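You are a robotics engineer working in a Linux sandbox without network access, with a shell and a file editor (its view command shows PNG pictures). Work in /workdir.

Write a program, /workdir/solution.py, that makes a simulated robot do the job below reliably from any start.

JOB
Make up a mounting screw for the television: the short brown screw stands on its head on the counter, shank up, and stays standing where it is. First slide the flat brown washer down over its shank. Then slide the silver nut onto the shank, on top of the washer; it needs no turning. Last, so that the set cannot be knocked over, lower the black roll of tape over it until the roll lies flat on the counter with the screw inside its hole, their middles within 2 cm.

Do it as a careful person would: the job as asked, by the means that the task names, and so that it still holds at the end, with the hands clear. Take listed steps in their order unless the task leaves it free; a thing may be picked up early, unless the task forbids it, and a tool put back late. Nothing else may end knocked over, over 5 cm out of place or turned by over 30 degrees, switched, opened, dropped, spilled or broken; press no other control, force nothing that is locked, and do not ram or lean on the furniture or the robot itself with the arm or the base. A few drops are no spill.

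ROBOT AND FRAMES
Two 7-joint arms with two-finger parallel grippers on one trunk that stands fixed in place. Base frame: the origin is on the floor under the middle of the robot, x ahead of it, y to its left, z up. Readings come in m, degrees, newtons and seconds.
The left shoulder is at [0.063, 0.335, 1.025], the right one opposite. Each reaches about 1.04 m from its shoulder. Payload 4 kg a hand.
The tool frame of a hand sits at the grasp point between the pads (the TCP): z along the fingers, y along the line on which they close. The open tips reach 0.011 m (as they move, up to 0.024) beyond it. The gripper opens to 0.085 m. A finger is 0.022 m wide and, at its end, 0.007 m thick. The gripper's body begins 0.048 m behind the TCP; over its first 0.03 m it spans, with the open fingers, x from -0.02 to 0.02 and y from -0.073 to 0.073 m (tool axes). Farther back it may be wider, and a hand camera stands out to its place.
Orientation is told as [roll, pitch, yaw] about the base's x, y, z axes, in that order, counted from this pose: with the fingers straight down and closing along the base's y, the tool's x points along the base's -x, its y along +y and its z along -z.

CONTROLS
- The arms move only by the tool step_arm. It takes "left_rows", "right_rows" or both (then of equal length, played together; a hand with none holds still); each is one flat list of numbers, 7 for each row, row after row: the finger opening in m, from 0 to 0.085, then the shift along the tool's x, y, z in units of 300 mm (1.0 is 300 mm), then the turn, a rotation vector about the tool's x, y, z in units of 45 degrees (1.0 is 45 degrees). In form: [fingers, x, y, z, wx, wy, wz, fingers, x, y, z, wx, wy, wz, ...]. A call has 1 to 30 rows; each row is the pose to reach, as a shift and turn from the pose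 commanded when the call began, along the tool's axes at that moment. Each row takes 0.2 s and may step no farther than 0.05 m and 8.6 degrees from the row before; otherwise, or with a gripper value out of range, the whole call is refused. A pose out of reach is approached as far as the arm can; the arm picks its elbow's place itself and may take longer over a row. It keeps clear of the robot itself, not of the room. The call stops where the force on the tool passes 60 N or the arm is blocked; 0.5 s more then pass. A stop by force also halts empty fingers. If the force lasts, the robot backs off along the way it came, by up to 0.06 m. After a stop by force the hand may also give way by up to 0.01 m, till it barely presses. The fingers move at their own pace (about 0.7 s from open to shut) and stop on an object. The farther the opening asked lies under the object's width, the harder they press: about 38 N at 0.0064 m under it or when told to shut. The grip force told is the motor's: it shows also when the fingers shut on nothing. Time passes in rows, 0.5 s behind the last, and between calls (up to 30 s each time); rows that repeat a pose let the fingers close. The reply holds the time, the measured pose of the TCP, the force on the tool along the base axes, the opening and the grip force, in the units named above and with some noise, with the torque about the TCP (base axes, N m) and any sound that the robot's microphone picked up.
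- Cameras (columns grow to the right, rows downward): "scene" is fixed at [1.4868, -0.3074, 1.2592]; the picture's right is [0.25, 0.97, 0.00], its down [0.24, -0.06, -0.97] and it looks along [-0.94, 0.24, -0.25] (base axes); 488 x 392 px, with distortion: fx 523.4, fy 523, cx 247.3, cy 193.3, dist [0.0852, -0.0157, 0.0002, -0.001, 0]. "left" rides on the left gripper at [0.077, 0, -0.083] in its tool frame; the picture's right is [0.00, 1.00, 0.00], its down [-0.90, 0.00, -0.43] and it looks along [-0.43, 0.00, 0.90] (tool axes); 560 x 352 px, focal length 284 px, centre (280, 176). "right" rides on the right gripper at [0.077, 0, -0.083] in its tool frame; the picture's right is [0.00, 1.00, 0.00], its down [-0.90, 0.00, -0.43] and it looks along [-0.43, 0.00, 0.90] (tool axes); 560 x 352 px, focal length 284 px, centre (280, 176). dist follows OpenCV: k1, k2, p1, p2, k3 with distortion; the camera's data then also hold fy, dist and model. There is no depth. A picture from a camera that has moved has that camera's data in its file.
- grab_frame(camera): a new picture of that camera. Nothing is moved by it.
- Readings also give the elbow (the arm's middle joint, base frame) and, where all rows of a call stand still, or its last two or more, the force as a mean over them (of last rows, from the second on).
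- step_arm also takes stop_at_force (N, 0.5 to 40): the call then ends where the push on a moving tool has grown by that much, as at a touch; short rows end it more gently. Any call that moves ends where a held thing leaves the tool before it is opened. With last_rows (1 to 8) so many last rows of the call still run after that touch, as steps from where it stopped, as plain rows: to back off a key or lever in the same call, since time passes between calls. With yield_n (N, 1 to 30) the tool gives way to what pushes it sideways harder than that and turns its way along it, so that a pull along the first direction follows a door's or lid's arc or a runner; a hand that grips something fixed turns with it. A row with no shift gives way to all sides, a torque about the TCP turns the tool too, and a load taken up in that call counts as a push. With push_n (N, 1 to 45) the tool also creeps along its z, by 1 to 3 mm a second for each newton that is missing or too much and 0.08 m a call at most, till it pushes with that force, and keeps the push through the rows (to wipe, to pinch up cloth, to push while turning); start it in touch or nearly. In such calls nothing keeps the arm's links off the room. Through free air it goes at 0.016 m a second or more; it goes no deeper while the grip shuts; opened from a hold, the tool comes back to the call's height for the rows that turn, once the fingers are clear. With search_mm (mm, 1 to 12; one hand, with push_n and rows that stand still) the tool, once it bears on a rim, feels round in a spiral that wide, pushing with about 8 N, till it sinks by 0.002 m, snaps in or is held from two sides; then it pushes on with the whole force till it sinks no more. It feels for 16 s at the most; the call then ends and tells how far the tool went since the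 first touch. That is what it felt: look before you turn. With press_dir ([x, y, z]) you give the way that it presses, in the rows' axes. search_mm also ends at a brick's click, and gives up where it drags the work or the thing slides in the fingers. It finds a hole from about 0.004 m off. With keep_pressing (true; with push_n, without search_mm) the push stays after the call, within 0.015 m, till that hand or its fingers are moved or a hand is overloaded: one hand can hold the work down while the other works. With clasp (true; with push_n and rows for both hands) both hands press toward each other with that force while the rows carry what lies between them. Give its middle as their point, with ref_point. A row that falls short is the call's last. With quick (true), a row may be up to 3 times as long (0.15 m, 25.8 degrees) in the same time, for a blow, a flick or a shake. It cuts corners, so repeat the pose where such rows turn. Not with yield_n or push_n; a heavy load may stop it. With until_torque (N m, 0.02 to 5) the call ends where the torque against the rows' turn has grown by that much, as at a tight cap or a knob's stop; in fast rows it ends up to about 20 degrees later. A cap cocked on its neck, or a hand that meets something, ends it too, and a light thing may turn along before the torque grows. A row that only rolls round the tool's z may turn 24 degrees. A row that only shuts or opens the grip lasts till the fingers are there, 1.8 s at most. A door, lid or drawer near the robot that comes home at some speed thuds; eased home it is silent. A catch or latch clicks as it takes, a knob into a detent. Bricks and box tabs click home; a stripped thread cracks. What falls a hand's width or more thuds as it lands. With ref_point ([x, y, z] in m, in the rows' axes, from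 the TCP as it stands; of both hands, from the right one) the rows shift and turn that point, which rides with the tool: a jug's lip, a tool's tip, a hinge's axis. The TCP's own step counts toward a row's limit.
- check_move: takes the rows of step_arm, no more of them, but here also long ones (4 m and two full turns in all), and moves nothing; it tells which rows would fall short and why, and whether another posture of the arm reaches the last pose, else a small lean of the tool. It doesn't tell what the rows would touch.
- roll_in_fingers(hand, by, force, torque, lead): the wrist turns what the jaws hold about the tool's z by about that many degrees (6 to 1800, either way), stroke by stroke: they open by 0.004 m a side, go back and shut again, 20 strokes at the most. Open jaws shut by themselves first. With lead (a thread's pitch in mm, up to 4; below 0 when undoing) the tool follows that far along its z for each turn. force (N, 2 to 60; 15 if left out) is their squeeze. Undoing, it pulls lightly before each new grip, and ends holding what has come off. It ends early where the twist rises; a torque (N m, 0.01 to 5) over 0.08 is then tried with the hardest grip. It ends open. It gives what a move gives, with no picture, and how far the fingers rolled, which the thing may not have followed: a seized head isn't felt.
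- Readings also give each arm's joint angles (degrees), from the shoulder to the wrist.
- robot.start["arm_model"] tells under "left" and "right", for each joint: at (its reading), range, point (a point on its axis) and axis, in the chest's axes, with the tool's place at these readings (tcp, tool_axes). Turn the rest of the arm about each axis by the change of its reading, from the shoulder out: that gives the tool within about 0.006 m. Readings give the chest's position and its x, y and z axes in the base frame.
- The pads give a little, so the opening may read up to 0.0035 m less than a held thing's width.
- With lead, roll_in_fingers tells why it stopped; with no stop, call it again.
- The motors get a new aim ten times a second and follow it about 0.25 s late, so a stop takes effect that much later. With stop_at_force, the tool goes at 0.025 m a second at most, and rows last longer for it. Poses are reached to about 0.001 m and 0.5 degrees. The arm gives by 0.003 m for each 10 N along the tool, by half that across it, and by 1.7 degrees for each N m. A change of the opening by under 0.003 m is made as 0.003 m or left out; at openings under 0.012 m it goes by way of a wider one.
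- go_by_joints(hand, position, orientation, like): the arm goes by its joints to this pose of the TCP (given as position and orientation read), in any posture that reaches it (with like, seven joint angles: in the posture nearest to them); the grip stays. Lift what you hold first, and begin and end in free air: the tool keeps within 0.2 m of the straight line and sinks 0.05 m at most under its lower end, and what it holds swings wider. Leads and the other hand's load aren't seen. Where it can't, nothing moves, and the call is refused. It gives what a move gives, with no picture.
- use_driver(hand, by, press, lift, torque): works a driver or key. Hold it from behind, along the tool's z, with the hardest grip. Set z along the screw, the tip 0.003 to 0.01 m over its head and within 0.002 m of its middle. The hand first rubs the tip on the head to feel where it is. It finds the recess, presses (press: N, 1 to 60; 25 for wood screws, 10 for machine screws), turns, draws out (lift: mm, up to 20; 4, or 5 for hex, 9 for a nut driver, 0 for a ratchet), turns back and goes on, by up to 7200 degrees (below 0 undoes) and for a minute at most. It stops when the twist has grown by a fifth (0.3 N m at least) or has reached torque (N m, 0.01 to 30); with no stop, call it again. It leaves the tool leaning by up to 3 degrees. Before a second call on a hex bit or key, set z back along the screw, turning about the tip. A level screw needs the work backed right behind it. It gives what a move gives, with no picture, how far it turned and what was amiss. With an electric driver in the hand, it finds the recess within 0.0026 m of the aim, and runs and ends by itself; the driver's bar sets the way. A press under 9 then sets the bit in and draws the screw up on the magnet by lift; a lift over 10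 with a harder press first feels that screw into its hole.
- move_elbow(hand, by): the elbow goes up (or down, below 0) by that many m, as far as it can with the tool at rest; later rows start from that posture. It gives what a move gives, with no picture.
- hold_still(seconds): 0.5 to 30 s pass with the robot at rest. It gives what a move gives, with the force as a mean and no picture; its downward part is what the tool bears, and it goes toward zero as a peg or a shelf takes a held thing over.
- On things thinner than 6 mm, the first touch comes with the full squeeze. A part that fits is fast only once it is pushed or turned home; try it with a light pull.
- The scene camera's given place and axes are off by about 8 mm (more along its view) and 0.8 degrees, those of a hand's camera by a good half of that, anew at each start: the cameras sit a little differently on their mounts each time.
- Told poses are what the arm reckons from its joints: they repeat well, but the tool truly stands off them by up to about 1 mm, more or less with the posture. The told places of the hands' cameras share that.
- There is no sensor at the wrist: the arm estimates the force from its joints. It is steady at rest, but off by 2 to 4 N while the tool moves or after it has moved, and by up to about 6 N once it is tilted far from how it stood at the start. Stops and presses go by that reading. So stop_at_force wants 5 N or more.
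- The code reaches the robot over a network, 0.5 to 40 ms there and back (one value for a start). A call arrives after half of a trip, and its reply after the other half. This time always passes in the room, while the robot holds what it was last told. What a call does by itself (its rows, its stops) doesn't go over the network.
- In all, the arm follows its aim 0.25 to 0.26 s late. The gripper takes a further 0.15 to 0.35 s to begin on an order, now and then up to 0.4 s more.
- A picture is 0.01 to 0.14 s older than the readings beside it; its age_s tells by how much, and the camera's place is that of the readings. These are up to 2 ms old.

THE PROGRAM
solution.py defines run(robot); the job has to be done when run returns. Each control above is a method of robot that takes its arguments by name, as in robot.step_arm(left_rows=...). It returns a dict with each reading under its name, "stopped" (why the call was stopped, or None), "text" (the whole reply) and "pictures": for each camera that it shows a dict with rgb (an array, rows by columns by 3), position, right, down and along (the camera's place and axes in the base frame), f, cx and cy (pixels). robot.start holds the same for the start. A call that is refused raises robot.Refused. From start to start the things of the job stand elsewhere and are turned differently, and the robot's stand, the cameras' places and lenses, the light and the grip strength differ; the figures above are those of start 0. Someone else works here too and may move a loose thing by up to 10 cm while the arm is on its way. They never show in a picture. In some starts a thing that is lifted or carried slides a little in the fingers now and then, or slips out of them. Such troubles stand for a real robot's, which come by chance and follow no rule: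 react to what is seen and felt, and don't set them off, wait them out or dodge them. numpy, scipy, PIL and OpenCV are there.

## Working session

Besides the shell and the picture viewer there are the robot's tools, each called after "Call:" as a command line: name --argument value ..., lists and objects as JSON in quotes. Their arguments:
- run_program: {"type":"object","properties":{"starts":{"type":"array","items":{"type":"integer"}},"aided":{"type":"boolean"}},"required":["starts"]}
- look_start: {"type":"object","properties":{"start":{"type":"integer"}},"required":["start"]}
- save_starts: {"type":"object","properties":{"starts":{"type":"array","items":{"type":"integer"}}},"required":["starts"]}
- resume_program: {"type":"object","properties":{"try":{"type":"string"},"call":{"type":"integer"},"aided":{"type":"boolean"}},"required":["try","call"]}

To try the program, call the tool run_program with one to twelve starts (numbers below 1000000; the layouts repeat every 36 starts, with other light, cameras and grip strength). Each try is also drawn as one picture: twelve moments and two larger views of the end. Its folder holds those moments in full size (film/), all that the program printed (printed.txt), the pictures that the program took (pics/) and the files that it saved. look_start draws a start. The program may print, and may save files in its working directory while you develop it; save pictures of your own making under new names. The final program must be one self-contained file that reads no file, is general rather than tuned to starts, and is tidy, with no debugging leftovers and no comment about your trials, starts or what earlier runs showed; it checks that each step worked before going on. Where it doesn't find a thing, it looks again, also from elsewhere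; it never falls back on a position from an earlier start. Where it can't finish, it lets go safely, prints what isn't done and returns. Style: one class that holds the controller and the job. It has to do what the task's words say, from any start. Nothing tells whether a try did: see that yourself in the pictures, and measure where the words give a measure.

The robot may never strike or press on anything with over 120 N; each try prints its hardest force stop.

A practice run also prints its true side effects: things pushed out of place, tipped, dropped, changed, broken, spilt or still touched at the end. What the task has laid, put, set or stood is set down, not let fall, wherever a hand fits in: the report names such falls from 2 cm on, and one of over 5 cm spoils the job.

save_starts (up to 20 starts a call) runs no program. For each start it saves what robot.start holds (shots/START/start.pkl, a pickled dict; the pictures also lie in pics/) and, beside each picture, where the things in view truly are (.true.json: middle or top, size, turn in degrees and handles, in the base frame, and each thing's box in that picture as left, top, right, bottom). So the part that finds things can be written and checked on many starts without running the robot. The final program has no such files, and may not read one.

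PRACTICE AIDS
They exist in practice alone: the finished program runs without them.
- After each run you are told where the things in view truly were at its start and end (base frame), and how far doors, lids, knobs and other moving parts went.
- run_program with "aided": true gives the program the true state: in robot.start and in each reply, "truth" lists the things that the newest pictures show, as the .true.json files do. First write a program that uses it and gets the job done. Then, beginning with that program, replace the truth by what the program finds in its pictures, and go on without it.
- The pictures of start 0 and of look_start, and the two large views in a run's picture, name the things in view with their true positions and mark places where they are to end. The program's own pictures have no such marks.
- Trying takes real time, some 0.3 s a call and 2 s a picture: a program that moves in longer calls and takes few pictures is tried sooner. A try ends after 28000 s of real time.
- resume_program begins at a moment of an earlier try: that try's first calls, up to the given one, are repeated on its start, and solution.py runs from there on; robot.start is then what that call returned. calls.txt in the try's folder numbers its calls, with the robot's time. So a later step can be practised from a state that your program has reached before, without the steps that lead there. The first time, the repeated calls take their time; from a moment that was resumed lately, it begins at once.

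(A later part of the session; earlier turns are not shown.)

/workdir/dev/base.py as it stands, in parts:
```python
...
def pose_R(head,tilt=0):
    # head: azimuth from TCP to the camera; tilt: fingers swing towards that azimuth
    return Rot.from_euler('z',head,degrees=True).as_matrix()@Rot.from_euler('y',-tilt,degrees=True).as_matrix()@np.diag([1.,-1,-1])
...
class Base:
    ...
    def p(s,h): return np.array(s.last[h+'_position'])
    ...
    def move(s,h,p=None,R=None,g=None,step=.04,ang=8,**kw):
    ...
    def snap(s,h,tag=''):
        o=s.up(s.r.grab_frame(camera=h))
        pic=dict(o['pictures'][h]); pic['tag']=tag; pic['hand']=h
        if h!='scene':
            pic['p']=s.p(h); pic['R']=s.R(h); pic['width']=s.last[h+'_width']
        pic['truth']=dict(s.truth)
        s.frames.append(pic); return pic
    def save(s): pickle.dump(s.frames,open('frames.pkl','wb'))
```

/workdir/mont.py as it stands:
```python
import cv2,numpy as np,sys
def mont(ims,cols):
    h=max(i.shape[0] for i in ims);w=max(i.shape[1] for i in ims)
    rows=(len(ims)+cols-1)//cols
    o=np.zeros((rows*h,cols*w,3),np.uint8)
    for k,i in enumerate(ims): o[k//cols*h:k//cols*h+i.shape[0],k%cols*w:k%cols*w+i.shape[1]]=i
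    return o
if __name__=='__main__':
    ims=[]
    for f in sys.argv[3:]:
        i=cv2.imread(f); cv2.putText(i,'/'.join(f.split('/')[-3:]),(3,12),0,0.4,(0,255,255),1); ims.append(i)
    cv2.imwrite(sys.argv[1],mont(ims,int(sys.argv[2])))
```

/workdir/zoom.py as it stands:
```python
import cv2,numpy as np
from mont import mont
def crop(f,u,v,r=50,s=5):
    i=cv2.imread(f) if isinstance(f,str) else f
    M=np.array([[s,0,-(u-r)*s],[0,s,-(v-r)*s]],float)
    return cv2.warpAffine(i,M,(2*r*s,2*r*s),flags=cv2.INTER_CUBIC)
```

```bash
cd /workdir; cat runs/005_start0/printed.txt
```

```text
move left [0.45 0.2  1.12] -> [0.4503, 0.2005, 1.1197] [0.1, -0.1, 90.2] F [0.6, -0.9, -0.3] w 0.0853 0.2 j [27.7, 13.3, 12.7, 77.8, -2.8, 89.3, 74.5] None [] 3.0
move left [0.55 0.25 1.  ] -> [0.5497, 0.2495, 0.9998] [0.4, 0.2, 179.9] F [-1.5, -0.4, -1.5] w 0.026 0.0 j [27.9, 29.0, 30.9, 79.9, -15.3, 75.0, 3.8] None [] 5.9
[ 0.  0. -2.] err [ 0.  -0.2  0.7] [0.3, 0.2, 179.8] [0.6, 1.0, -2.0] [28.0, 28.9, 30.8, 80.2, -15.3, 74.7, 3.9] 6.6 None
[ 0.  0. -2.] err [ 0.2 -0.3  0.4] [0.3, 0.2, 179.7] [0.7, -0.7, -0.9] [27.9, 29.1, 30.8, 80.4, -15.3, 74.4, 4.0] 7.4 None
[ 0.  0. -2.] err [ 0.3 -0.3  0.5] [0.4, 0.3, 179.7] [-0.6, -0.6, -0.6] [27.9, 29.2, 30.7, 80.6, -15.4, 74.0, 4.0] 8.1 None
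[ 0.  0. -2.] err [ 0.2 -0.5 -0. ] [0.3, 0.2, 179.7] [-1.0, -1.7, -1.0] [27.9, 29.3, 30.7, 80.9, -15.4, 73.7, 4.1] 8.8 None
[ 0.  0. -2.] err [ 0.4 -0.3  0.5] [0.3, 0.2, 179.7] [-1.3, -0.6, -1.7] [27.9, 29.4, 30.6, 81.1, -15.5, 73.4, 4.1] 9.6 None
[ 0.  0. -2.] err [ 0.1 -0.4  0.1] [0.4, 0.2, 179.7] [0.1, -0.3, -0.2] [27.9, 29.5, 30.6, 81.4, -15.5, 73.1, 4.2] 10.3 None
[ 0.  0. -2.] err [ 0.3 -0.3  1. ] [0.4, 0.3, 179.7] [0.3, -0.5, -0.6] [27.8, 29.5, 30.5, 81.5, -15.6, 72.8, 4.2] 11.0 None
[ 0.  0. -2.] err [ 0.4 -0.2  0.7] [0.3, 0.2, 179.8] [0.1, -0.7, -0.2] [27.8, 29.6, 30.5, 81.8, -15.6, 72.5, 4.3] 11.8 None

[0.2 0.  0. ] err [ 0.2 -0.2  0.9] [0.3, 0.3, 179.7] [0.2, -0.7, -0.1] [27.8, 29.6, 30.5, 81.8, -15.6, 72.5, 4.3] 12.5 None
[0.2 0.  0. ] err [ 0.  -0.2  0.9] [0.3, 0.3, 179.8] [0.0, -0.7, 0.2] [27.8, 29.6, 30.5, 81.8, -15.6, 72.5, 4.3] 13.2 None
[0.2 0.  0. ] err [ 0.6 -0.7  1. ] [0.3, 0.3, 179.8] [0.7, -1.2, -1.0] [27.8, 29.7, 30.5, 81.5, -15.6, 72.6, 4.2] 14.0 None
[0.2 0.  0. ] err [ 0.4 -0.6  0.9] [0.3, 0.3, 179.8] [0.6, -0.9, -0.8] [27.8, 29.7, 30.5, 81.6, -15.6, 72.6, 4.2] 14.7 None
[0.2 0.  0. ] err [ 0.2 -0.6  0.9] [0.3, 0.3, 179.8] [0.6, -0.9, -0.7] [27.8, 29.7, 30.5, 81.6, -15.6, 72.6, 4.2] 15.4 None
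[0.2 0.  0. ] err [-0.  -0.6  0.9] [0.3, 0.3, 179.7] [0.4, -0.8, -1.0] [27.8, 29.7, 30.5, 81.6, -15.6, 72.6, 4.2] 16.2 None
[0.2 0.  0. ] err [-0.2 -0.6  0.9] [0.3, 0.3, 179.7] [0.4, -1.0, -0.9] [27.8, 29.7, 30.5, 81.6, -15.6, 72.6, 4.2] 16.9 None
[0.2 0.  0. ] err [ 0.7 -0.7  0.8] [0.3, 0.2, 179.8] [1.6, 0.3, -1.0] [27.7, 29.9, 30.4, 81.3, -15.7, 72.7, 4.2] 17.7 None
[-0.2  0.   0. ] err [ 0.9 -0.7  0.7] [0.3, 0.3, 179.8] [1.6, 0.3, -0.9] [27.7, 29.9, 30.4, 81.3, -15.7, 72.7, 4.2] 18.4 None
[-0.2  0.   0. ] err [-0.3 -0.5  1.1] [0.3, 0.3, 179.7] [1.7, 0.3, -2.0] [27.8, 29.7, 30.4, 81.6, -15.6, 72.6, 4.2] 19.1 None
[-0.2  0.   0. ] err [ 0.  -0.5  1.1] [0.3, 0.3, 179.8] [1.8, 0.4, -2.0] [27.8, 29.7, 30.4, 81.6, -15.6, 72.6, 4.2] 19.9 None
[-0.2  0.   0. ] err [ 0.2 -0.6  1. ] [0.3, 0.3, 179.7] [1.7, 0.2, -2.0] [27.8, 29.7, 30.4, 81.6, -15.6, 72.6, 4.2] 20.6 None
[-0.2  0.   0. ] err [ 0.4 -0.5  1. ] [0.3, 0.3, 179.8] [1.5, 0.5, -2.1] [27.8, 29.7, 30.4, 81.6, -15.6, 72.6, 4.2] 21.3 None
[-0.2  0.   0. ] err [ 0.6 -0.5  1. ] [0.3, 0.3, 179.7] [1.7, 0.1, -2.1] [27.8, 29.7, 30.4, 81.6, -15.6, 72.6, 4.2] 22.1 None
[-0.2  0.   0. ] err [ 0.  -0.2  0.6] [0.3, 0.3, 179.7] [0.5, -0.2, -1.7] [27.8, 29.6, 30.4, 81.8, -15.6, 72.5, 4.2] 22.8 None
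[-0.2  0.   0. ] err [ 0.2 -0.2  0.8] [0.3, 0.3, 179.7] [0.6, -0.3, -1.7] [27.8, 29.6, 30.4, 81.8, -15.6, 72.5, 4.2] 23.5 None

[0.  0.2 0. ] err [ 0.2 -0.4  0.7] [0.3, 0.3, 179.8] [0.5, -0.4, -1.9] [27.8, 29.6, 30.4, 81.8, -15.6, 72.5, 4.2] 24.3 None
[0.  0.2 0. ] err [ 0.2 -0.6  0.8] [0.3, 0.3, 179.8] [0.4, -0.4, -1.6] [27.8, 29.6, 30.4, 81.8, -15.6, 72.5, 4.2] 25.0 None
[0.  0.2 0. ] err [ 0.2 -0.8  0.8] [0.3, 0.3, 179.7] [0.5, -0.4, -1.6] [27.8, 29.6, 30.4, 81.8, -15.6, 72.5, 4.2] 25.7 None
[0.  0.2 0. ] err [ 0.2 -1.   0.8] [0.3, 0.3, 179.7] [0.5, -0.4, -1.7] [27.8, 29.6, 30.4, 81.8, -15.6, 72.5, 4.2] 26.5 None
[0.  0.2 0. ] err [ 0.2 -1.2  0.8] [0.3, 0.3, 179.7] [0.3, -0.4, -1.6] [27.8, 29.6, 30.4, 81.8, -15.6, 72.5, 4.2] 27.2 None
[0.  0.2 0. ] err [ 0.6 -0.5  1. ] [0.4, 0.3, 179.8] [1.6, -0.3, -1.3] [27.7, 29.6, 30.4, 81.7, -15.6, 72.5, 4.4] 27.9 None
[0.  0.2 0. ] err [ 0.6 -0.8  0.9] [0.3, 0.3, 179.7] [1.6, -0.3, -1.3] [27.7, 29.6, 30.4, 81.8, -15.6, 72.5, 4.4] 28.7 None
[0.  0.2 0. ] err [ 0.6 -1.   1. ] [0.3, 0.3, 179.7] [1.6, -0.3, -1.1] [27.7, 29.6, 30.4, 81.8, -15.6, 72.5, 4.4] 29.4 None
[ 0.  -0.2  0. ] err [ 0.6 -0.8  1. ] [0.3, 0.3, 179.7] [1.4, -0.3, -1.2] [27.7, 29.6, 30.4, 81.8, -15.6, 72.5, 4.4] 30.2 None
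[ 0.  -0.2  0. ] err [ 0.6 -0.6  1. ] [0.3, 0.3, 179.7] [1.4, -0.2, -1.3] [27.7, 29.6, 30.4, 81.8, -15.6, 72.5, 4.4] 30.9 None
[ 0.  -0.2  0. ] err [ 0.6 -0.4  1. ] [0.3, 0.3, 179.8] [1.4, -0.3, -1.3] [27.7, 29.6, 30.4, 81.8, -15.6, 72.5, 4.4] 31.6 None
[ 0.  -0.2  0. ] err [ 0.3 -0.8  0.6] [0.3, 0.3, 179.8] [1.1, 0.7, -1.5] [27.8, 29.6, 30.4, 81.8, -15.6, 72.5, 4.3] 32.4 None
[ 0.  -0.2  0. ] err [ 0.2 -0.9  0.7] [0.3, 0.3, 179.7] [1.0, 0.3, -1.9] [27.8, 29.6, 30.4, 81.8, -15.6, 72.5, 4.2] 33.1 None
[ 0.  -0.2  0. ] err [ 0.2 -0.7  0.7] [0.3, 0.3, 179.8] [0.7, 0.3, -1.9] [27.8, 29.6, 30.4, 81.8, -15.6, 72.5, 4.2] 33.8 None
[ 0.  -0.2  0. ] err [ 0.2 -0.5  0.7] [0.3, 0.3, 179.7] [0.9, 0.2, -1.8] [27.8, 29.6, 30.4, 81.8, -15.6, 72.5, 4.2] 34.6 None
[ 0.  -0.2  0. ] err [ 0.2 -0.3  0.7] [0.3, 0.3, 179.7] [1.1, 0.1, -1.9] [27.8, 29.6, 30.4, 81.8, -15.6, 72.5, 4.2] 35.3 None

[ 0.  0. 20.] err [ 0.5 -1.2  0.5] [0.4, 0.3, 179.8] [-0.6, -0.3, -0.9] [29.1, 29.0, 32.7, 79.4, -16.1, 75.8, 4.5] 36.2 None
[ 0.  0. -2.] err [ 0.8 -1.1  0.2] [0.3, 0.2, 179.7] [-0.7, 0.5, -0.7] [29.1, 29.2, 32.7, 79.6, -16.1, 75.5, 4.5] 37.0 None
[ 0.  0. -2.] err [-0.3 -0.8  0.3] [0.3, 0.2, 179.8] [-0.4, -0.6, 0.0] [29.1, 29.2, 32.7, 80.0, -16.1, 75.2, 4.6] 37.7 None
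[ 0.  0. -2.] err [-0.2 -0.9  0.8] [0.3, 0.2, 179.8] [-0.1, -1.4, -0.4] [29.1, 29.2, 32.6, 80.2, -16.2, 74.9, 4.6] 38.4 None
[ 0.  0. -2.] err [-0.  -1.   0.8] [0.4, 0.2, 179.8] [0.6, -1.2, -1.1] [29.1, 29.3, 32.6, 80.4, -16.2, 74.6, 4.7] 39.2 None
[ 0.2  0.  -1. ] err [-0.2 -1.2  0.6] [0.3, 0.2, 179.8] [1.4, -0.7, -0.2] [29.1, 29.3, 32.5, 80.6, -16.2, 74.4, 4.7] 39.9 None
[ 0.2  0.  -1. ] err [ 0.8 -0.2  0.5] [0.3, 0.2, 179.8] [1.8, -0.2, -0.1] [28.9, 29.5, 32.5, 80.5, -16.3, 74.4, 4.8] 40.6 None
[ 0.2  0.  -1. ] err [ 0.4 -0.4  0.5] [0.4, 0.3, 179.8] [-0.6, 2.1, -0.7] [28.9, 29.6, 32.5, 80.6, -16.4, 74.2, 4.8] 41.4 None
[ 0.2  0.  -1. ] err [ 0.1 -0.2  0.4] [0.3, 0.3, 179.8] [-1.3, -0.2, -0.4] [28.9, 29.6, 32.4, 80.7, -16.4, 74.0, 4.9] 42.1 None
[-0.2  0.  -1. ] err [ 0.5 -0.3  0.3] [0.4, 0.3, 179.8] [-2.0, -0.3, -0.6] [28.9, 29.7, 32.4, 80.9, -16.4, 73.8, 4.9] 42.9 None
[-0.2  0.  -1. ] err [ 0.6 -0.4  0.2] [0.3, 0.3, 179.8] [-0.8, -0.1, -0.4] [28.8, 29.7, 32.4, 81.0, -16.4, 73.7, 4.9] 43.6 None
[-0.2  0.  -1. ] err [ 0.8 -1.5  0.4] [0.4, 0.3, 179.7] [0.3, 0.5, -0.4] [29.0, 29.7, 32.3, 81.1, -16.4, 73.5, 4.8] 44.3 None
[-0.2  0.  -1. ] err [ 0.3 -0.6  0.5] [0.4, 0.3, 179.8] [0.5, -0.5, -0.9] [28.9, 29.7, 32.3, 81.4, -16.4, 73.3, 4.9] 45.0 None
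[ 0.   0.2 -1. ] err [ 0.3 -1.1  0.4] [0.3, 0.2, 179.7] [0.5, 1.3, -1.7] [28.9, 29.7, 32.3, 81.5, -16.4, 73.2, 4.9] 45.8 None
[ 0.   0.2 -1. ] err [ 0.4 -0.3  0.3] [0.4, 0.2, 179.8] [0.7, -0.3, -0.5] [28.8, 29.8, 32.3, 81.6, -16.5, 73.0, 5.1] 46.5 None
[ 0.   0.2 -1. ] err [ 0.6 -0.6  0.4] [0.3, 0.2, 179.8] [0.7, 0.1, -0.2] [28.8, 29.8, 32.3, 81.7, -16.5, 72.8, 5.1] 47.2 None
[ 0.   0.2 -1. ] err [ 0.3 -0.6  0.5] [0.3, 0.2, 179.8] [-0.2, 0.2, 0.3] [28.8, 29.9, 32.2, 81.9, -16.5, 72.6, 5.1] 48.0 None
[ 0.  -0.2 -1. ] err [ 0.4 -0.3  0.2] [0.3, 0.3, 179.8] [-1.0, -0.3, 0.9] [28.8, 29.9, 32.2, 82.0, -16.6, 72.5, 5.1] 48.7 None
[ 0.  -0.2 -1. ] err [ 0.4 -0.2  0.1] [0.3, 0.3, 179.8] [1.1, -1.0, -0.7] [28.8, 30.0, 32.2, 82.1, -16.6, 72.3, 5.2] 49.5 None
[ 0.  -0.2 -1. ] err [ 0.2 -1.1  0.8] [0.3, 0.2, 179.7] [-0.1, 0.4, -1.4] [28.9, 30.0, 32.2, 82.2, -16.6, 72.3, 5.0] 50.2 None
[ 0.  -0.2 -1. ] err [ 0.2 -0.8  0.7] [0.3, 0.3, 179.8] [1.1, -1.1, -1.7] [28.9, 30.0, 32.1, 82.3, -16.6, 72.1, 5.1] 50.9 None

[ 0.  0. 30.] err [ 0.4 -0.5  0.7] [0.3, 0.3, 179.8] [-0.6, 0.5, -1.1] [28.7, 28.7, 32.3, 78.6, -15.6, 76.8, 4.1] 52.0 None
[ 0.  0. -3.] err [ 0.1 -0.8  0.5] [0.3, 0.2, 179.7] [-0.1, 0.9, -0.4] [28.7, 28.8, 32.2, 79.0, -15.7, 76.3, 4.2] 53.1 None
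[ 0.  0. -3.] err [ 0.5 -0.6  0.3] [0.4, 0.3, 179.8] [-0.4, 0.5, -1.2] [28.7, 29.0, 32.1, 79.4, -15.8, 75.7, 4.3] 54.3 None
[ 0.  0. -3.] err [ 0.7 -0.8  1. ] [0.3, 0.2, 179.8] [-0.4, -0.6, -2.2] [28.7, 29.1, 32.1, 79.6, -15.8, 75.4, 4.3] 55.4 None
[ 0.  0. -3.] err [ 0.5 -0.7  0.2] [0.4, 0.2, 179.8] [0.3, -0.4, 1.6] [28.6, 29.2, 32.0, 80.1, -15.9, 74.8, 4.4] 56.5 None
[ 0.  0. -3.] err [ 0.7 -0.7  0.8] [0.3, 0.2, 179.8] [0.1, 0.0, -0.3] [28.6, 29.4, 31.9, 80.4, -16.0, 74.4, 4.5] 57.7 None
[ 0.  0. -3.] err [ 0.7 -1.   0.1] [0.3, 0.2, 179.8] [-0.9, -1.7, -0.6] [28.6, 29.5, 31.8, 80.8, -16.0, 73.9, 4.5] 58.8 None
[ 0.  0. -3.] err [ 0.7 -0.8  1.1] [0.3, 0.2, 179.8] [0.2, 0.3, 0.3] [28.5, 29.6, 31.8, 81.1, -16.1, 73.5, 4.6] 60.0 None
[ 0.  0. -3.] err [-0.  -0.5 -0.1] [0.3, 0.2, 179.8] [0.5, -0.8, -2.1] [28.5, 29.7, 31.6, 81.6, -16.2, 72.9, 4.7] 61.1 None

[ 0.  0. 30.] err [ 0.4 -0.4  0.7] [0.3, 0.3, 179.8] [0.5, -0.9, -2.2] [28.4, 28.4, 31.8, 77.8, -15.2, 77.6, 3.7] 62.2 None
[  0.   0. -10.] err [ 0.5 -0.3  0.6] [0.3, 0.2, 179.7] [-2.1, -0.8, -2.6] [28.3, 28.8, 31.6, 79.1, -15.4, 76.1, 4.0] 64.7 None
[  0.   0. -10.] err [ 0.4 -0.6  0.6] [0.3, 0.2, 179.7] [-1.3, -0.4, 1.8] [28.2, 29.2, 31.3, 80.3, -15.6, 74.5, 4.2] 67.2 None
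[  0.   0. -10.] err [ 0.1 -0.5  0.2] [0.3, 0.2, 179.8] [-1.1, -1.8, -0.8] [28.2, 29.6, 31.0, 81.6, -15.8, 72.8, 4.4] 69.8 None
[ 0.2 -0.4  0.4] [0.3, 0.3, 179.8]
[ 0.2 -0.4  0.4] [0.3, 0.3, 179.8]
[ 0.2 -0.4  0.4] [0.3, 0.3, 179.8]
```

```bash
cd /workdir; python3 -c "
from zoom import *
import pickle
F=pickle.load(open('runs/004_start0/frames.pkl','rb'))
def proj(f,X):
    d=np.array(X)-f['position']; z=d@f['along']; return f['cx']+f['f']*(d@f['right'])/z, f['cy']+f['f']*(d@f['down'])/z,z
ims=[]
for i in [0,2,4,7,8,9,12,14,16,19,21,22]:
    f=F[i]; n={'s':'tube screw','w':'tube washer','n':'nut'}[f['tag'][0]]
    u,v,z=proj(f,f['truth'][n]['centre'])
    im=cv2.cvtColor(f['rgb'],cv2.COLOR_RGB2BGR)
    c=crop(im,u,v-3,35,4); ims.append(c)
    c=c.astype(float); k=np.median(c[...,0])/np.median(c[...,2])
    ch=(c[...,0]-k*c[...,2])*2.5+128
    ims.append(cv2.cvtColor(np.clip(ch,0,255).astype(np.uint8),cv2.COLOR_GRAY2BGR))
cv2.imwrite('view/a.png',mont(ims,6))
for f in F[:3]+F[-3:]:
    R=f['R']; print(R.T@(f['position']-f['p']), R.T@f['right'],R.T@f['along'])
"
```

```text
[ 0.07724619 -0.00028676 -0.08256593] [-0.0015842   1.00000548 -0.00195744] [-0.43158724  0.00112445  0.90215145]
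[ 7.68146637e-02 -5.80393601e-05 -8.27000247e-02] [-2.27677532e-03  1.00000443e+00 -3.45336630e-04] [-4.28364467e-01 -5.96299989e-04  9.03602417e-01]
[ 0.07655314 -0.00032018 -0.08246729] [-4.97936925e-04  1.00009132e+00 -3.43741614e-04] [-4.29148033e-01  1.35802344e-04  9.03304648e-01]
[ 0.07605542 -0.00029092 -0.08224493] [ 1.54510930e-04  9.99999524e-01 -1.96160789e-03] [-0.43085429  0.0018393   0.90241503]
[ 0.07627242 -0.00024345 -0.08219263] [ 6.03870821e-04  9.99997767e-01 -2.15194800e-03] [-0.43011137  0.00217565  0.90277674]
[ 7.60001939e-02 -3.76988056e-05 -8.21728002e-02] [ 3.76767153e-04  1.00003148e+00 -2.03358794e-03] [-0.43074413  0.0019539   0.9024581 ]
```

View /workdir/view/a.png

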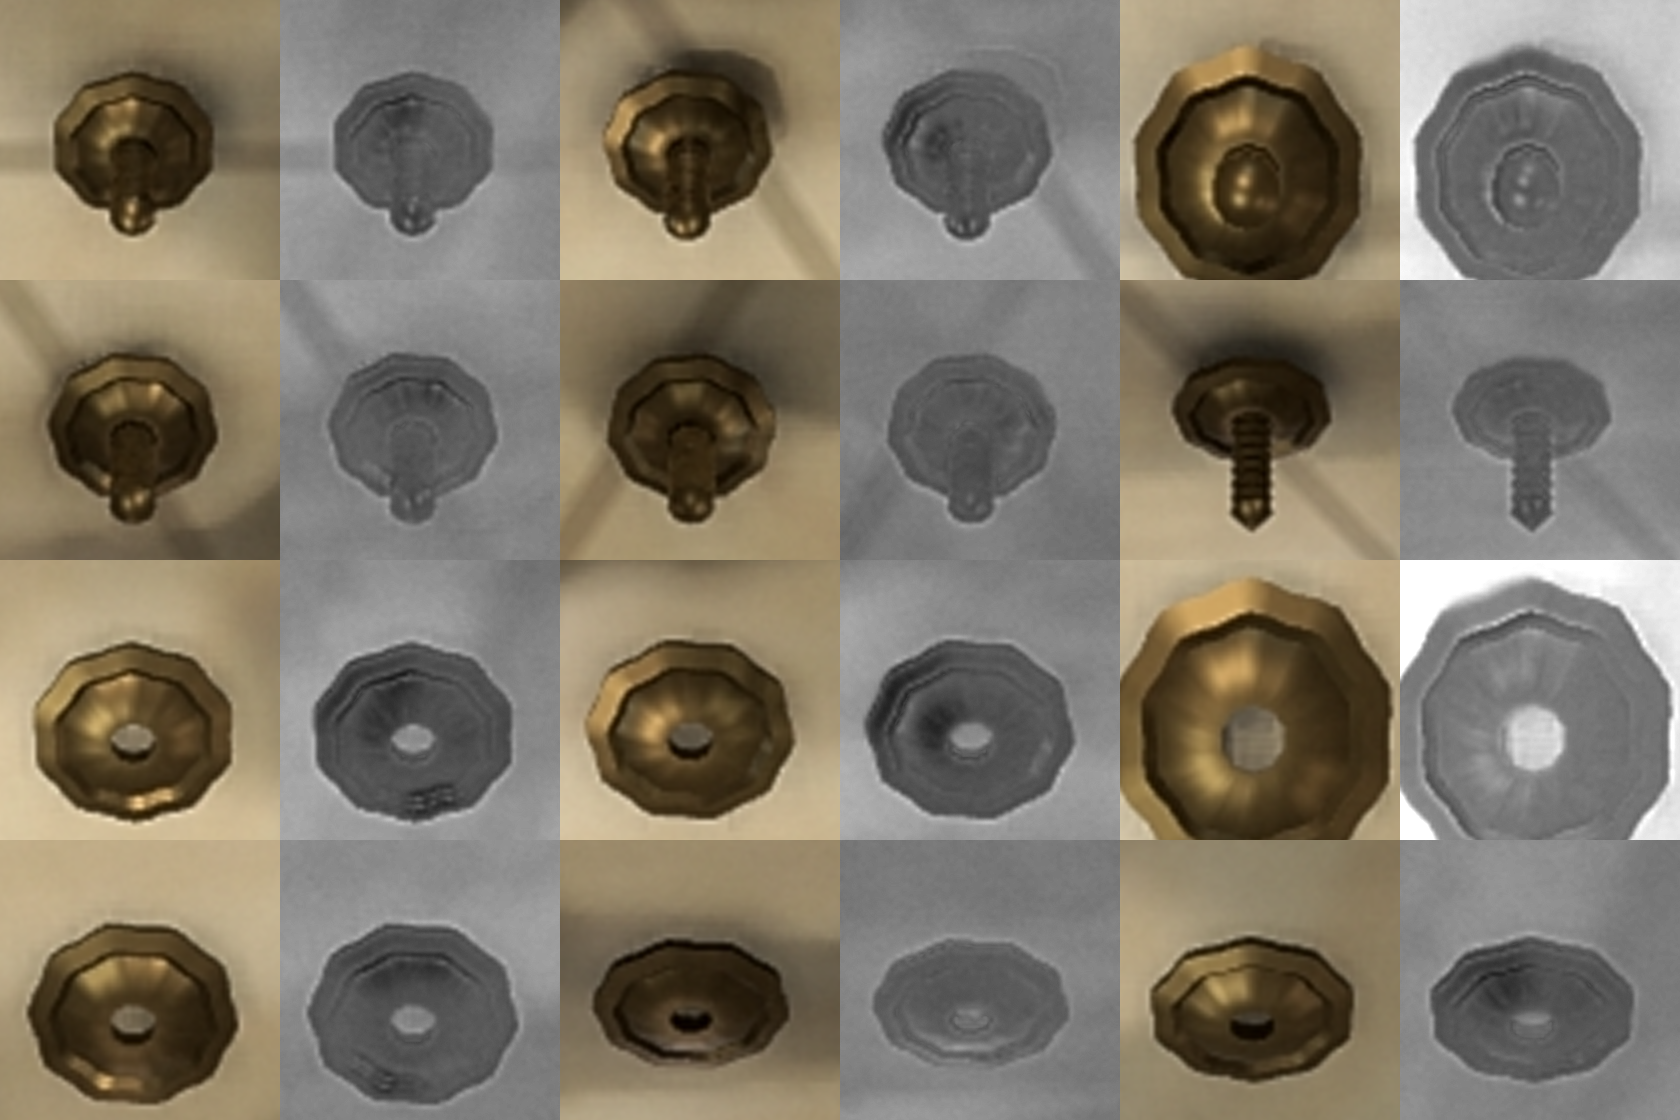

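```bash
cd /workdir; python3 -c "
import pickle,numpy as np
np.set_printoptions(suppress=True,precision=2,linewidth=200)
from scipy.spatial.transform import Rotation as Rot
F=pickle.load(open('runs/004_start0/frames.pkl','rb'))
for i,f in enumerate(F):
    if i%3 and len(f['tag'])==1: continue
    R=f['R']; C=np.c_[f['right'],f['down'],f['along']]
    N=np.array([[0,1,0],[-.9028,0,-.43],[-.43,0,.9028]]).T
    print(i,f['tag'],1000*R.T@(f['position']-f['p']), Rot.from_matrix(R.T@C@N.T).as_rotvec(degrees=True),f['age_s'])
for i in range(0,36,3):
    s=pickle.load(open(f'shots/{i}/start.pkl','rb'))
    for h in ('left','right'):
        f=s['pictures'][h]; R=Rot.from_euler('xyz',s[h+'_orientation'],degrees=True).as_matrix()@np.diag([-1,1,-1]); C=np.c_[f['right'],f['down'],f['along']]
        print(i,h,1000*R.T@(f['position']-s[h+'_position']), Rot.from_matrix(R.T@C@N.T).as_rotvec(degrees=True),f['f'],f['cx'],f['cy'],end='  |  ')
    print()
"
```

```text
0 s [ 77.25  -0.29 -82.57] [-0.11 -0.1   0.09] 0.046
3 s [ 76.58   0.02 -82.37] [-0.08  0.08  0.11] 0.051
6 s [ 76.91  -0.13 -82.37] [-0.08 -0.06  0.08] 0.042
9 s [ 77.77   0.17 -82.32] [-0.   -0.06  0.24] 0.035
12 w [ 76.7   -0.19 -82.5 ] [-0.08  0.01  0.14] 0.048
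15 w [ 76.52  -0.07 -82.57] [-0.1  0.1  0.1] 0.028
18 w [ 77.04  -0.21 -82.77] [-0.02 -0.04  0.06] 0.023
21 w [ 78.21  -0.42 -82.53] [-0.   -0.13 -0.02] 0.046
24 n [ 77.4   -0.14 -82.6 ] [-0.1  -0.03  0.08] 0.034
27 n [ 76.57  -0.16 -82.6 ] [-0.11  0.08  0.11] 0.026
30 n [ 77.2  -0.3 -82.3] [-0.09 -0.05  0.12] 0.022
33 n [ 77.29   0.16 -82.65] [ 0.02 -0.16  0.02] 0.037
36 wpre [ 77.07  -0.5  -82.6 ] [-0.1  -0.07  0.08] 0.031
37 wlow [ 76.86  -0.26 -82.53] [-0.06 -0.08  0.07] 0.034
38 wshut [ 76.96  -0.26 -82.54] [-0.07 -0.07  0.08] 0.024
39 wheld [ 77.09   0.24 -82.83] [-0.13  0.03  0.11] 0.051
40 wheld [ 77.1   -0.31 -82.4 ] [-0.05 -0.06  0.03] 0.048
41 wheld [ 77.4   -0.41 -82.7 ] [-0.07 -0.01  0.06] 0.019
42 wheld [ 77.04  -0.33 -82.47] [-0.1  -0.06  0.04] 0.026
43 wpost [ 77.04  -0.36 -82.47] [-0.15 -0.06  0.1 ] 0.051
44 npre [ 77.24  -0.13 -82.67] [-0.08 -0.05  0.07] 0.037
45 nlow [ 76.93  -0.07 -82.53] [-0.11 -0.11  0.07] 0.033
46 nshut [ 77.33  -0.24 -82.53] [-0.   -0.14  0.05] 0.02
47 nheld [ 77.32   0.08 -82.33] [-0.06 -0.16  0.13] 0.037
48 nheld [ 77.13  -0.26 -82.57] [-0.01 -0.07  0.06] 0.044
49 nheld [ 77.35   0.18 -82.47] [-0.05 -0.1   0.06] 0.028
50 nheld [ 77.23  -0.19 -82.3 ] [-0.07 -0.13  0.12] 0.035
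51 npost [ 77.27   0.   -82.57] [-0.05 -0.12  0.05] 0.031
54 t [ 75.94  -0.09 -82.15] [-0.09  0.06 -0.05] 0.018
57 t [ 75.85  -0.13 -81.94] [-0.2  -0.01  0.05] 0.033
60 tlow [ 76.07  -0.43 -82.1 ] [-0.2  -0.1   0.01] 0.045
61 tshut [ 76.06  -0.29 -82.24] [-0.11 -0.05 -0.01] 0.042
62 theld [ 76.27  -0.24 -82.19] [-0.12 -0.01 -0.04] 0.026
63 tpost [ 76.    -0.04 -82.17] [-0.12 -0.05 -0.02] 0.038
0 left [ 76.8   0.2 -82.5] [ 0.12 -0.01  0.07] 284.3 280.0 176.0  |  0 right [ 77.   -0.1 -82.3] [0.12 0.02 0.05] 284.3 280.0 176.0  |  
3 left [ 76.9    0.06 -82.6 ] [ 0.01 -0.09  0.12] 284.3 280.0 176.0  |  3 right [ 77.     0.14 -82.  ] [ 0.08 -0.01  0.13] 284.3 280.0 176.0  |  
6 left [ 76.7    0.03 -82.4 ] [-0.12  0.03  0.02] 284.3 280.0 176.0  |  6 right [ 77.1   0.2 -81.6] [-0.08  0.03 -0.01] 284.3 280.0 176.0  |  
9 left [ 77.14   0.37 -82.47] [-0.04 -0.09 -0.01] 284.3 280.0 176.0  |  9 right [ 77.3   0.  -81.6] [-0.04 -0.06  0.04] 284.3 280.0 176.0  |  
12 left [ 77.8   0.3 -82.2] [ 0.1  -0.13  0.06] 284.3 280.0 176.0  |  12 right [ 77.   -0.3 -81.9] [ 0.06 -0.14 -0.02] 284.3 280.0 176.0  |  
15 left [ 76.54   0.2  -81.87] [0.01 0.03 0.02] 284.3 280.0 176.0  |  15 right [ 77.    0.2 -81.7] [ 0.    0.09 -0.01] 284.3 280.0 176.0  |  
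18 left [ 76.9   0.2 -82.7] [-0.06 -0.04  0.03] 284.3 280.0 176.0  |  18 right [ 76.84   0.1  -82.07] [-0.02 -0.13  0.06] 284.3 280.0 176.0  |  
21 left [ 77.1    0.43 -82.4 ] [ 0.04 -0.05  0.07] 284.3 280.0 176.0  |  21 right [ 77.2   0.2 -81.6] [ 0.07 -0.04  0.04] 284.3 280.0 176.0  |  
24 left [ 76.6    0.17 -82.6 ] [-0.02 -0.01 -0.05] 284.3 280.0 176.0  |  24 right [ 77.06   0.4  -82.23] [ 0.02  0.04 -0.  ] 284.3 280.0 176.0  |  
27 left [ 76.8  -0.2 -82.4] [-0.06 -0.04  0.02] 284.3 280.0 176.0  |  27 right [ 76.9  -0.1 -81.8] [-0.08 -0.07  0.06] 284.3 280.0 176.0  |  
30 left [ 76.9   0.2 -82.4] [-0.04 -0.06  0.05] 284.3 280.0 176.0  |  30 right [ 77.2  -0.1 -81.5] [-0.07 -0.06  0.01] 284.3 280.0 176.0  |  
33 left [ 77.     0.44 -82.1 ] [ 0.03 -0.06 -0.02] 284.3 280.0 176.0  |  33 right [ 76.86  -0.23 -81.63] [ 0.02 -0.   -0.06] 284.3 280.0 176.0  |  
```

```bash
cd /workdir; cat > dev/ba1.py <<'E'
import pickle,numpy as np,cv2,sys
from scipy.spatial.transform import Rotation as Rot
from scipy.ndimage import map_coordinates,gaussian_filter
from scipy.optimize import least_squares
np.set_printoptions(suppress=True,precision=3,linewidth=200)
F=pickle.load(open('runs/004_start0/frames.pkl','rb'))
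mode=sys.argv[1]
N=np.array([[0,1,0],[-.9028,0,-.43],[-.43,0,.9028]]).T
def cam(f,c):
    if mode=='cam': C=np.c_[f['right'],f['down'],f['along']]; p=f['position']
    else: C=f['R']@N; p=f['p']+f['R']@[.077,0,-.0825]
    return p+C@c[:3]/1000, C@Rot.from_rotvec(c[3:6],degrees=True).as_matrix(), f['f']+c[6]
def proj(K,X):
    d=(X-K[0])@K[1]; return d[:,:2]/d[:,2:]*K[2]+[279.5,175.5]
th=np.arange(120)*2*np.pi/120
def ring(q,m,K,th=th):
    # q x,y,yaw ; m: r0,a1,a2,znear,zfar
    a=th+q[2]; r=(m[0]+m[1]*np.cos(10*th)+m[2]*np.cos(20*th))/1000
    e=np.c_[np.cos(a),np.sin(a)]; v=K[0][:2]-q[:2]; s=e@v/np.linalg.norm(v)
    z=.9+np.where(s>0,m[3],m[4])/1000
    return np.c_[q[:2]+e*r[:,None],z],s
def edges(f,uv,rng):
    t=np.roll(uv,-1,0)-np.roll(uv,1,0); n=np.c_[t[:,1],-t[:,0]]; n/=np.linalg.norm(n,axis=1)[:,None]
    if ((uv-uv.mean(0))*n).sum()<0: n=-n
    if 'B' not in f: f['B']=gaussian_filter(f['rgb'][...,2].astype(float),.6)
    s=np.arange(-rng-1,rng+1.01,.25)
    P=uv[:,None]+s[None,:,None]*n[:,None]
    b=map_coordinates(f['B'],[P[...,1],P[...,0]],order=3,mode='nearest')
    g=b[:,4:]-b[:,:-4]; sc=g/np.sqrt(b[:,2:-2]+10); s=s[2:-2]
    k=np.argmax(sc[:,1:-1],1)+1; i=np.arange(len(uv))
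    for _ in range(3):
        k=np.clip(k+np.argmax(np.c_[g[i,k-1],g[i,k],g[i,k+1]],1)-1,1,len(s)-2)
    a,bb,c=g[i,k-1],g[i,k],g[i,k+1]
    d=s[k]+.25*np.clip((a-c)/(2*(a-2*bb+c)-1e-9),-1,1)
    return uv+d[:,None]*n,n,bb
fs=[f for f in F if f['tag'] in('w','s')]
x=np.r_[np.zeros(7), .606,.117,0, .501,.189,0, 12.7,.3,0,0,2, 10.2,.2,0,2,3]
def un(x,f):
    return (x[7:10],x[13:18]) if f['tag']=='w' else (x[10:13],x[18:23])
for it,rng in enumerate([14,8,4,2,1.5,1.5,1.5]):
    obs=[]
    for f in fs:
        K=cam(f,x); q,m=un(x,f); X,s=ring(q,m,K); uv=proj(K,X)
        e,n,g=edges(f,uv,rng); ok=g>3
        if f['tag']=='s': ok&=s>-.9
        obs.append((e,n,ok))
    def res(x,split=False):
        r=[]
        for f,(e,n,ok) in zip(fs,obs):
            K=cam(f,x); q,m=un(x,f); X,s=ring(q,m,K); d=((proj(K,X)-e)*n).sum(1)
            r.append((d[ok],n[ok]))
        if split: return r
        pri=np.r_[(x-x0)[13:]*(30 if it<3 else .1),x[6]*(10 if it<3 else .1),x[16]*30]
        return np.r_[np.concatenate([a for a,_ in r]),pri]
    x0=x.copy()
    x=least_squares(res,x,loss='soft_l1',f_scale=.3,x_scale='jac').x
    print(it,x[:7],x[7:13]*1000,x[13:],np.median(abs(res(x))))
for f,(d,n) in zip(fs,res(x,True)):
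    sh=np.linalg.lstsq(n,d,rcond=None)[0]
    print(f['tag'],'shift px',sh,'rms',np.std(d-n@sh).round(2))
E
python3 dev/ba1.py cam; python3 dev/ba1.py tool
```

```text
0 [ 0.288 -3.195  0.45  -0.056  0.203 -0.062  0.002] [606.038 116.744  20.488 500.888 188.647  42.934] [12.84   0.036 -0.023 -0.061  1.955  9.578 -0.073 -0.017  2.016  5.589] 0.6905232310290477
1 [ 0.781 -3.281  0.595 -0.055  0.025 -0.041  0.007] [606.053 116.727  25.72  501.069 188.811 104.276] [13.105  0.288 -0.006 -0.057  1.534 10.227  0.162 -0.01   2.815  5.482] 0.30409517347778514
2 [ 1.128 -3.265  0.795 -0.028 -0.093 -0.039 -0.01 ] [606.08  116.716  19.819 501.095 188.819  -0.285] [13.19   0.301  0.001 -0.044  1.253 10.426  0.128  0.005  2.96   5.022] 0.21831124632347565
3 [ 1.251 -3.384  0.895 -0.034 -0.132 -0.028  0.158] [606.077 116.7    19.753 501.138 188.828  -0.43 ] [13.234  0.306  0.005 -0.128  0.922 10.485  0.225 -0.001  3.059  4.599] 0.20827375438651394
4 [ 1.249 -3.376  0.843 -0.031 -0.131 -0.029  0.294] [606.076 116.701  19.488 501.137 188.831  -0.223] [13.235  0.306  0.005 -0.127  0.913 10.485  0.229 -0.003  3.062  4.596] 0.20629509111308614
5 [ 1.246 -3.375  0.839 -0.03  -0.13  -0.029  0.3  ] [606.076 116.702  19.502 501.136 188.831  -0.504] [13.235  0.306  0.005 -0.126  0.914 10.484  0.229 -0.002  3.061  4.598] 0.2062853492611902
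6 [ 1.246 -3.375  0.84  -0.03  -0.13  -0.029  0.3  ] [606.076 116.702  19.502 501.136 188.831  -0.49 ] [13.235  0.306  0.005 -0.126  0.914 10.484  0.229 -0.002  3.061  4.598] 0.20661347559954532
s shift px [-0.192 -0.001] rms 0.13
s shift px [-0.224  0.003] rms 0.2
s shift px [0.498 0.296] rms 0.22
s shift px [ 0.056 -0.302] rms 0.59
s shift px [0.417 0.183] rms 0.35
s shift px [-0.181 -0.062] rms 0.36
s shift px [-0.133  0.053] rms 0.15
s shift px [-0.108 -0.432] rms 0.14
s shift px [-0.14  -0.264] rms 0.14
s shift px [0.331 0.43 ] rms 0.12
s shift px [ 0.406 -0.007] rms 0.15
s shift px [-0.197  0.282] rms 0.14
w shift px [ 0.176 -0.501] rms 0.11
w shift px [-0.074  0.151] rms 0.14
w shift px [-0.045  0.065] rms 0.14
w shift px [-0.131 -0.238] rms 0.46
w shift px [-0.292  0.543] rms 0.31
w shift px [-0.059  0.223] rms 0.14
w shift px [0.035 0.293] rms 0.16
w shift px [-0.054 -0.272] rms 0.15
w shift px [-0.091 -0.089] rms 0.14
w shift px [0.605 1.254] rms 0.26
w shift px [ 0.342 -0.438] rms 0.15
w shift px [ 0.094 -0.086] rms 0.1
0 [ 0.088 -3.171  0.839 -0.112  0.28   0.234  0.   ] [605.967 116.747  11.63  500.781 188.654  26.968] [12.811  0.055 -0.024 -0.006  1.996  9.589 -0.073 -0.007  2.018  5.688] 0.6357735615908673
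1 [ 0.556 -3.192  0.829 -0.124  0.111  0.238  0.002] [605.952 116.746  25.993 500.944 188.8    84.12 ] [13.027  0.286 -0.011  0.018  1.865 10.22   0.171 -0.002  3.102  5.628] 0.28832626604189504
2 [ 0.933 -3.017  0.787 -0.073 -0.017  0.228 -0.011] [605.985 116.741  16.425 500.964 188.784  -8.248] [13.14   0.299 -0.004  0.33   1.763 10.417  0.157  0.002  3.479  5.424] 0.18473642814572697
3 [ 0.983 -3.051  1.161 -0.09  -0.031  0.238 -1.105] [605.995 116.728  16.688 501.014 188.789   1.426] [13.156  0.305  0.002  0.412  1.819 10.457  0.227 -0.001  3.745  5.325] 0.17021481388000576
4 [ 0.985 -3.044  1.168 -0.088 -0.032  0.238 -1.125] [605.996 116.729  16.957 501.016 188.79   -2.263] [13.156  0.306  0.002  0.417  1.826 10.459  0.23  -0.002  3.76   5.325] 0.16985105422937838
5 [ 0.983 -3.043  1.164 -0.087 -0.031  0.238 -1.115] [605.996 116.729  16.957 501.015 188.791  -2.373] [13.156  0.306  0.002  0.417  1.825 10.458  0.23  -0.001  3.76   5.325] 0.17124229361560153
6 [ 0.983 -3.043  1.163 -0.087 -0.031  0.238 -1.114] [605.996 116.729  16.956 501.015 188.791  -2.35 ] [13.156  0.306  0.002  0.417  1.825 10.458  0.23  -0.001  3.76   5.325] 0.17117045569234346
s shift px [-0.253  0.084] rms 0.13
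s shift px [-0.151 -0.212] rms 0.2
s shift px [0.238 0.328] rms 0.22
s shift px [ 0.378 -0.358] rms 0.52
s shift px [0.063 0.099] rms 0.32
s shift px [-0.276  0.068] rms 0.34
s shift px [ 0.    -0.037] rms 0.15
s shift px [-0.482  0.304] rms 0.14
s shift px [-0.157  0.523] rms 0.14
s shift px [ 0.012 -0.483] rms 0.1
s shift px [ 0.022 -0.127] rms 0.15
s shift px [-0.024 -0.004] rms 0.14
w shift px [-0.096 -0.186] rms 0.13
w shift px [-0.308  0.411] rms 0.14
w shift px [ 0.294 -0.251] rms 0.16
w shift px [-0.002 -0.054] rms 0.48
w shift px [-0.186  0.322] rms 0.31
w shift px [0.448 0.033] rms 0.1
w shift px [ 0.033 -0.017] rms 0.13
w shift px [0.175 0.064] rms 0.12
w shift px [ 0.286 -0.028] rms 0.12
w shift px [-0.153  0.357] rms 0.49
w shift px [ 0.21  -0.049] rms 0.17
w shift px [-0.02  -0.062] rms 0.11
```

```bash
cd /workdir; cat > dev/e4.py <<'E'
def run(robot):
    b=Base(robot); h='left'
    W=np.array([.606,.11673]); S=np.array([.50102,.18879]); R=pose_R(0)
    b.move(h,[.45,.2,1.12],pose_R(-90))
    b.move(h,[.55,.2,1.0],R,g=.036)
    # side camera
    b.move('right',[.45,-.2,1.12],pose_R(90))
    b.move('right',[.5,-.05,1.0],pose_R(90,30),g=.085)
    b.move('right',[.5,.02,.95],pose_R(90,70))
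    b.snap('right','side')
    b.move(h,[*W,.95],R); b.move(h,[*W,.93],R)
    b.move(h,[*W,.915],R,step=.002,stop_at_force=5)
    z=b.p(h)[2]
    b.move(h,[*W,z+.0008],R); b.move(h,g=.018); b.move(h)
    off=np.array([W[0]-b.p(h)[0],0]); z=b.p(h)[2]; print('off',off,z)
    b.move(h,[*W,z+.03],R)
    for d in [(0,0),(.0007,0),(0,.0012),(-.002,0),(0,-.003)]:
        print('--- offset',d)
        P=S-off+d
        b.move(h,[*P,z+.05],R); b.snap(h,'above')
        b.move(h,[*P,z+.028],R); b.move(h,[*P,z+.025],R)
        for dz in (.021,.018,.015,.011,.002):
            o=b.move(h,[*P,z+dz],R,step=.002,stop_at_force=5); print('height',round(b.p(h)[2]-z,4), o[h+'_moment'])
            if dz==.015 or o['stopped']: b.snap('right','side')
            if o['stopped']: break
        b.move(h,[*P,z+.03],R,step=.003); b.snap('right','side'); print(b.truth['tube screw'])
    b.save()
E
cat dev/base.py dev/e4.py > solution.py
```

```text
(no output)
```

Call:
run_program --starts '[0]' --aided true

```text
start 0: the program ran to its end; ended at 56 s after 61 calls; force stops 0; side effects: none; picture: runs/006_start0/film.png
truly, at the start (base frame, m): tube washer middle [0.606, 0.117, 0.901], turned 55.0 degrees; tube screw middle [0.501, 0.189, 0.911], turned -90.0 degrees; nut middle [0.489, 0.061, 0.904], turned 131.0 degrees; insulating tape middle [0.743, -0.255, 0.909], turned -43.0 degrees; counter front strip top [0.56, 0.075, 0.9], turned -90.0 degrees
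truly, at the end (base frame, m): tube washer middle [0.519, 0.205, 0.901], turned 30.0 degrees; tube screw middle [0.502, 0.188, 0.911], turned -90.0 degrees; nut middle [0.489, 0.061, 0.904], turned 131.0 degrees; insulating tape middle [0.743, -0.255, 0.909], turned -43.0 degrees; counter front strip top [0.56, 0.075, 0.9], turned -90.0 degrees; cross-head screwdriver middle [0.926, 0.33, 0.913], turned 16.0 degrees; flat screwdriver middle [0.877, 0.437, 0.912], turned 32.0 degrees
s the tool got [] 44.4
height 0.0217 [0.05, -0.01, -0.08]
move left [0.4994 0.1888 0.9545] -> [0.4987, 0.1889, 0.9548] [-0.1, 0.0, 179.9] F [0.3, 1.1, -2.8] w 0.026 36.2 j [35.8, 26.4, 26.7, 92.0, -12.7, 64.6, -5.9] None [] 45.6
{'name': 'tube screw', 'centre': [0.502, 0.189, 0.911], 'size': [0.021, 0.021, 0.022], 'yaw': -90.0, 'tilt': 0, 'foot_top_z': [0.9, 0.922]}
--- offset (0, -0.003)
move left [0.5014 0.1858 0.9745] -> [0.5013, 0.1857, 0.9745] [-0.2, 0.0, 179.9] F [-0.2, -0.3, -2.1] w 0.026 36.8 j [36.0, 25.7, 26.9, 89.2, -12.0, 68.1, -6.9] None [] 46.5
move left [0.5014 0.1858 0.9525] -> [0.5015, 0.1855, 0.9524] [0.3, -0.3, -179.6] F [-0.7, 0.8, -1.2] w 0.0181 0.1 j [35.2, 27.0, 26.2, 91.4, -13.2, 64.8, -6.2] stopped in row 1 (left hand): the held thing left the tool; the commanded pose is now the measured one [] 47.3
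move left [0.5014 0.1858 0.9495] -> [0.5013, 0.1856, 0.95] [-0.2, -0.1, 179.9] F [-0.2, -0.6, -0.4] w 0.0181 0.1 j [35.5, 27.2, 26.2, 91.6, -12.8, 64.3, -6.1] None [] 48.0
move left [0.5014 0.1858 0.9455] -> [0.5014, 0.186, 0.9449] [0.4, 0.2, 179.9] F [0.5, -0.7, 0.1] w 0.0181 0.0 j [35.1, 27.2, 25.9, 92.8, -13.3, 62.8, -5.5] None [] 49.2
height 0.0204 [0.31, 0.06, 0.03]
move left [0.5014 0.1858 0.9425] -> [0.5016, 0.1855, 0.9429] [-0.2, -0.1, 179.9] F [0.4, 0.1, -0.4] w 0.0181 0.1 j [35.4, 27.7, 26.0, 92.3, -13.0, 63.2, -6.0] None [] 50.1
height 0.0184 [0.12, 0.05, -0.02]
move left [0.5014 0.1858 0.9395] -> [0.5014, 0.186, 0.9393] [-0.2, -0.1, -179.6] F [2.0, 0.5, -1.6] w 0.0181 0.2 j [35.4, 27.9, 26.0, 92.7, -13.2, 62.7, -6.3] None [] 51.0
height 0.0148 [-0.06, 0.31, -0.1]
move left [0.5014 0.1858 0.9355] -> [0.5016, 0.1861, 0.9351] [0.4, 0.2, 179.9] F [-0.7, 1.1, -1.0] w 0.0181 0.0 j [34.9, 27.8, 25.6, 93.6, -13.7, 61.3, -5.2] None [] 52.0
height 0.0106 [-0.16, -0.1, -0.04]
move left [0.5014 0.1858 0.9265] -> [0.5014, 0.1861, 0.93] [-0.2, -0.1, 179.9] F [-1.1, 0.1, 0.2] w 0.0181 0.1 j [35.1, 28.5, 25.6, 93.6, -13.4, 61.1, -5.6] stopped in row 5 (left hand): the force on the tool changed by as much as was asked; the commanded pose now lies on the row's line, as far along as the tool got [] 53.6
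height 0.0055 [0.06, -0.12, -0.02]
move left [0.5014 0.1858 0.9545] -> [0.5011, 0.1856, 0.9553] [-0.2, 0.0, 179.9] F [0.4, 0.7, -2.4] w 0.0181 0.1 j [35.4, 26.7, 25.9, 91.2, -12.3, 65.0, -6.6] None [] 56.0
{'name': 'tube screw', 'centre': [0.502, 0.188, 0.911], 'size': [0.021, 0.021, 0.022], 'yaw': -90.0, 'tilt': 0, 'foot_top_z': [0.9, 0.922]}
```

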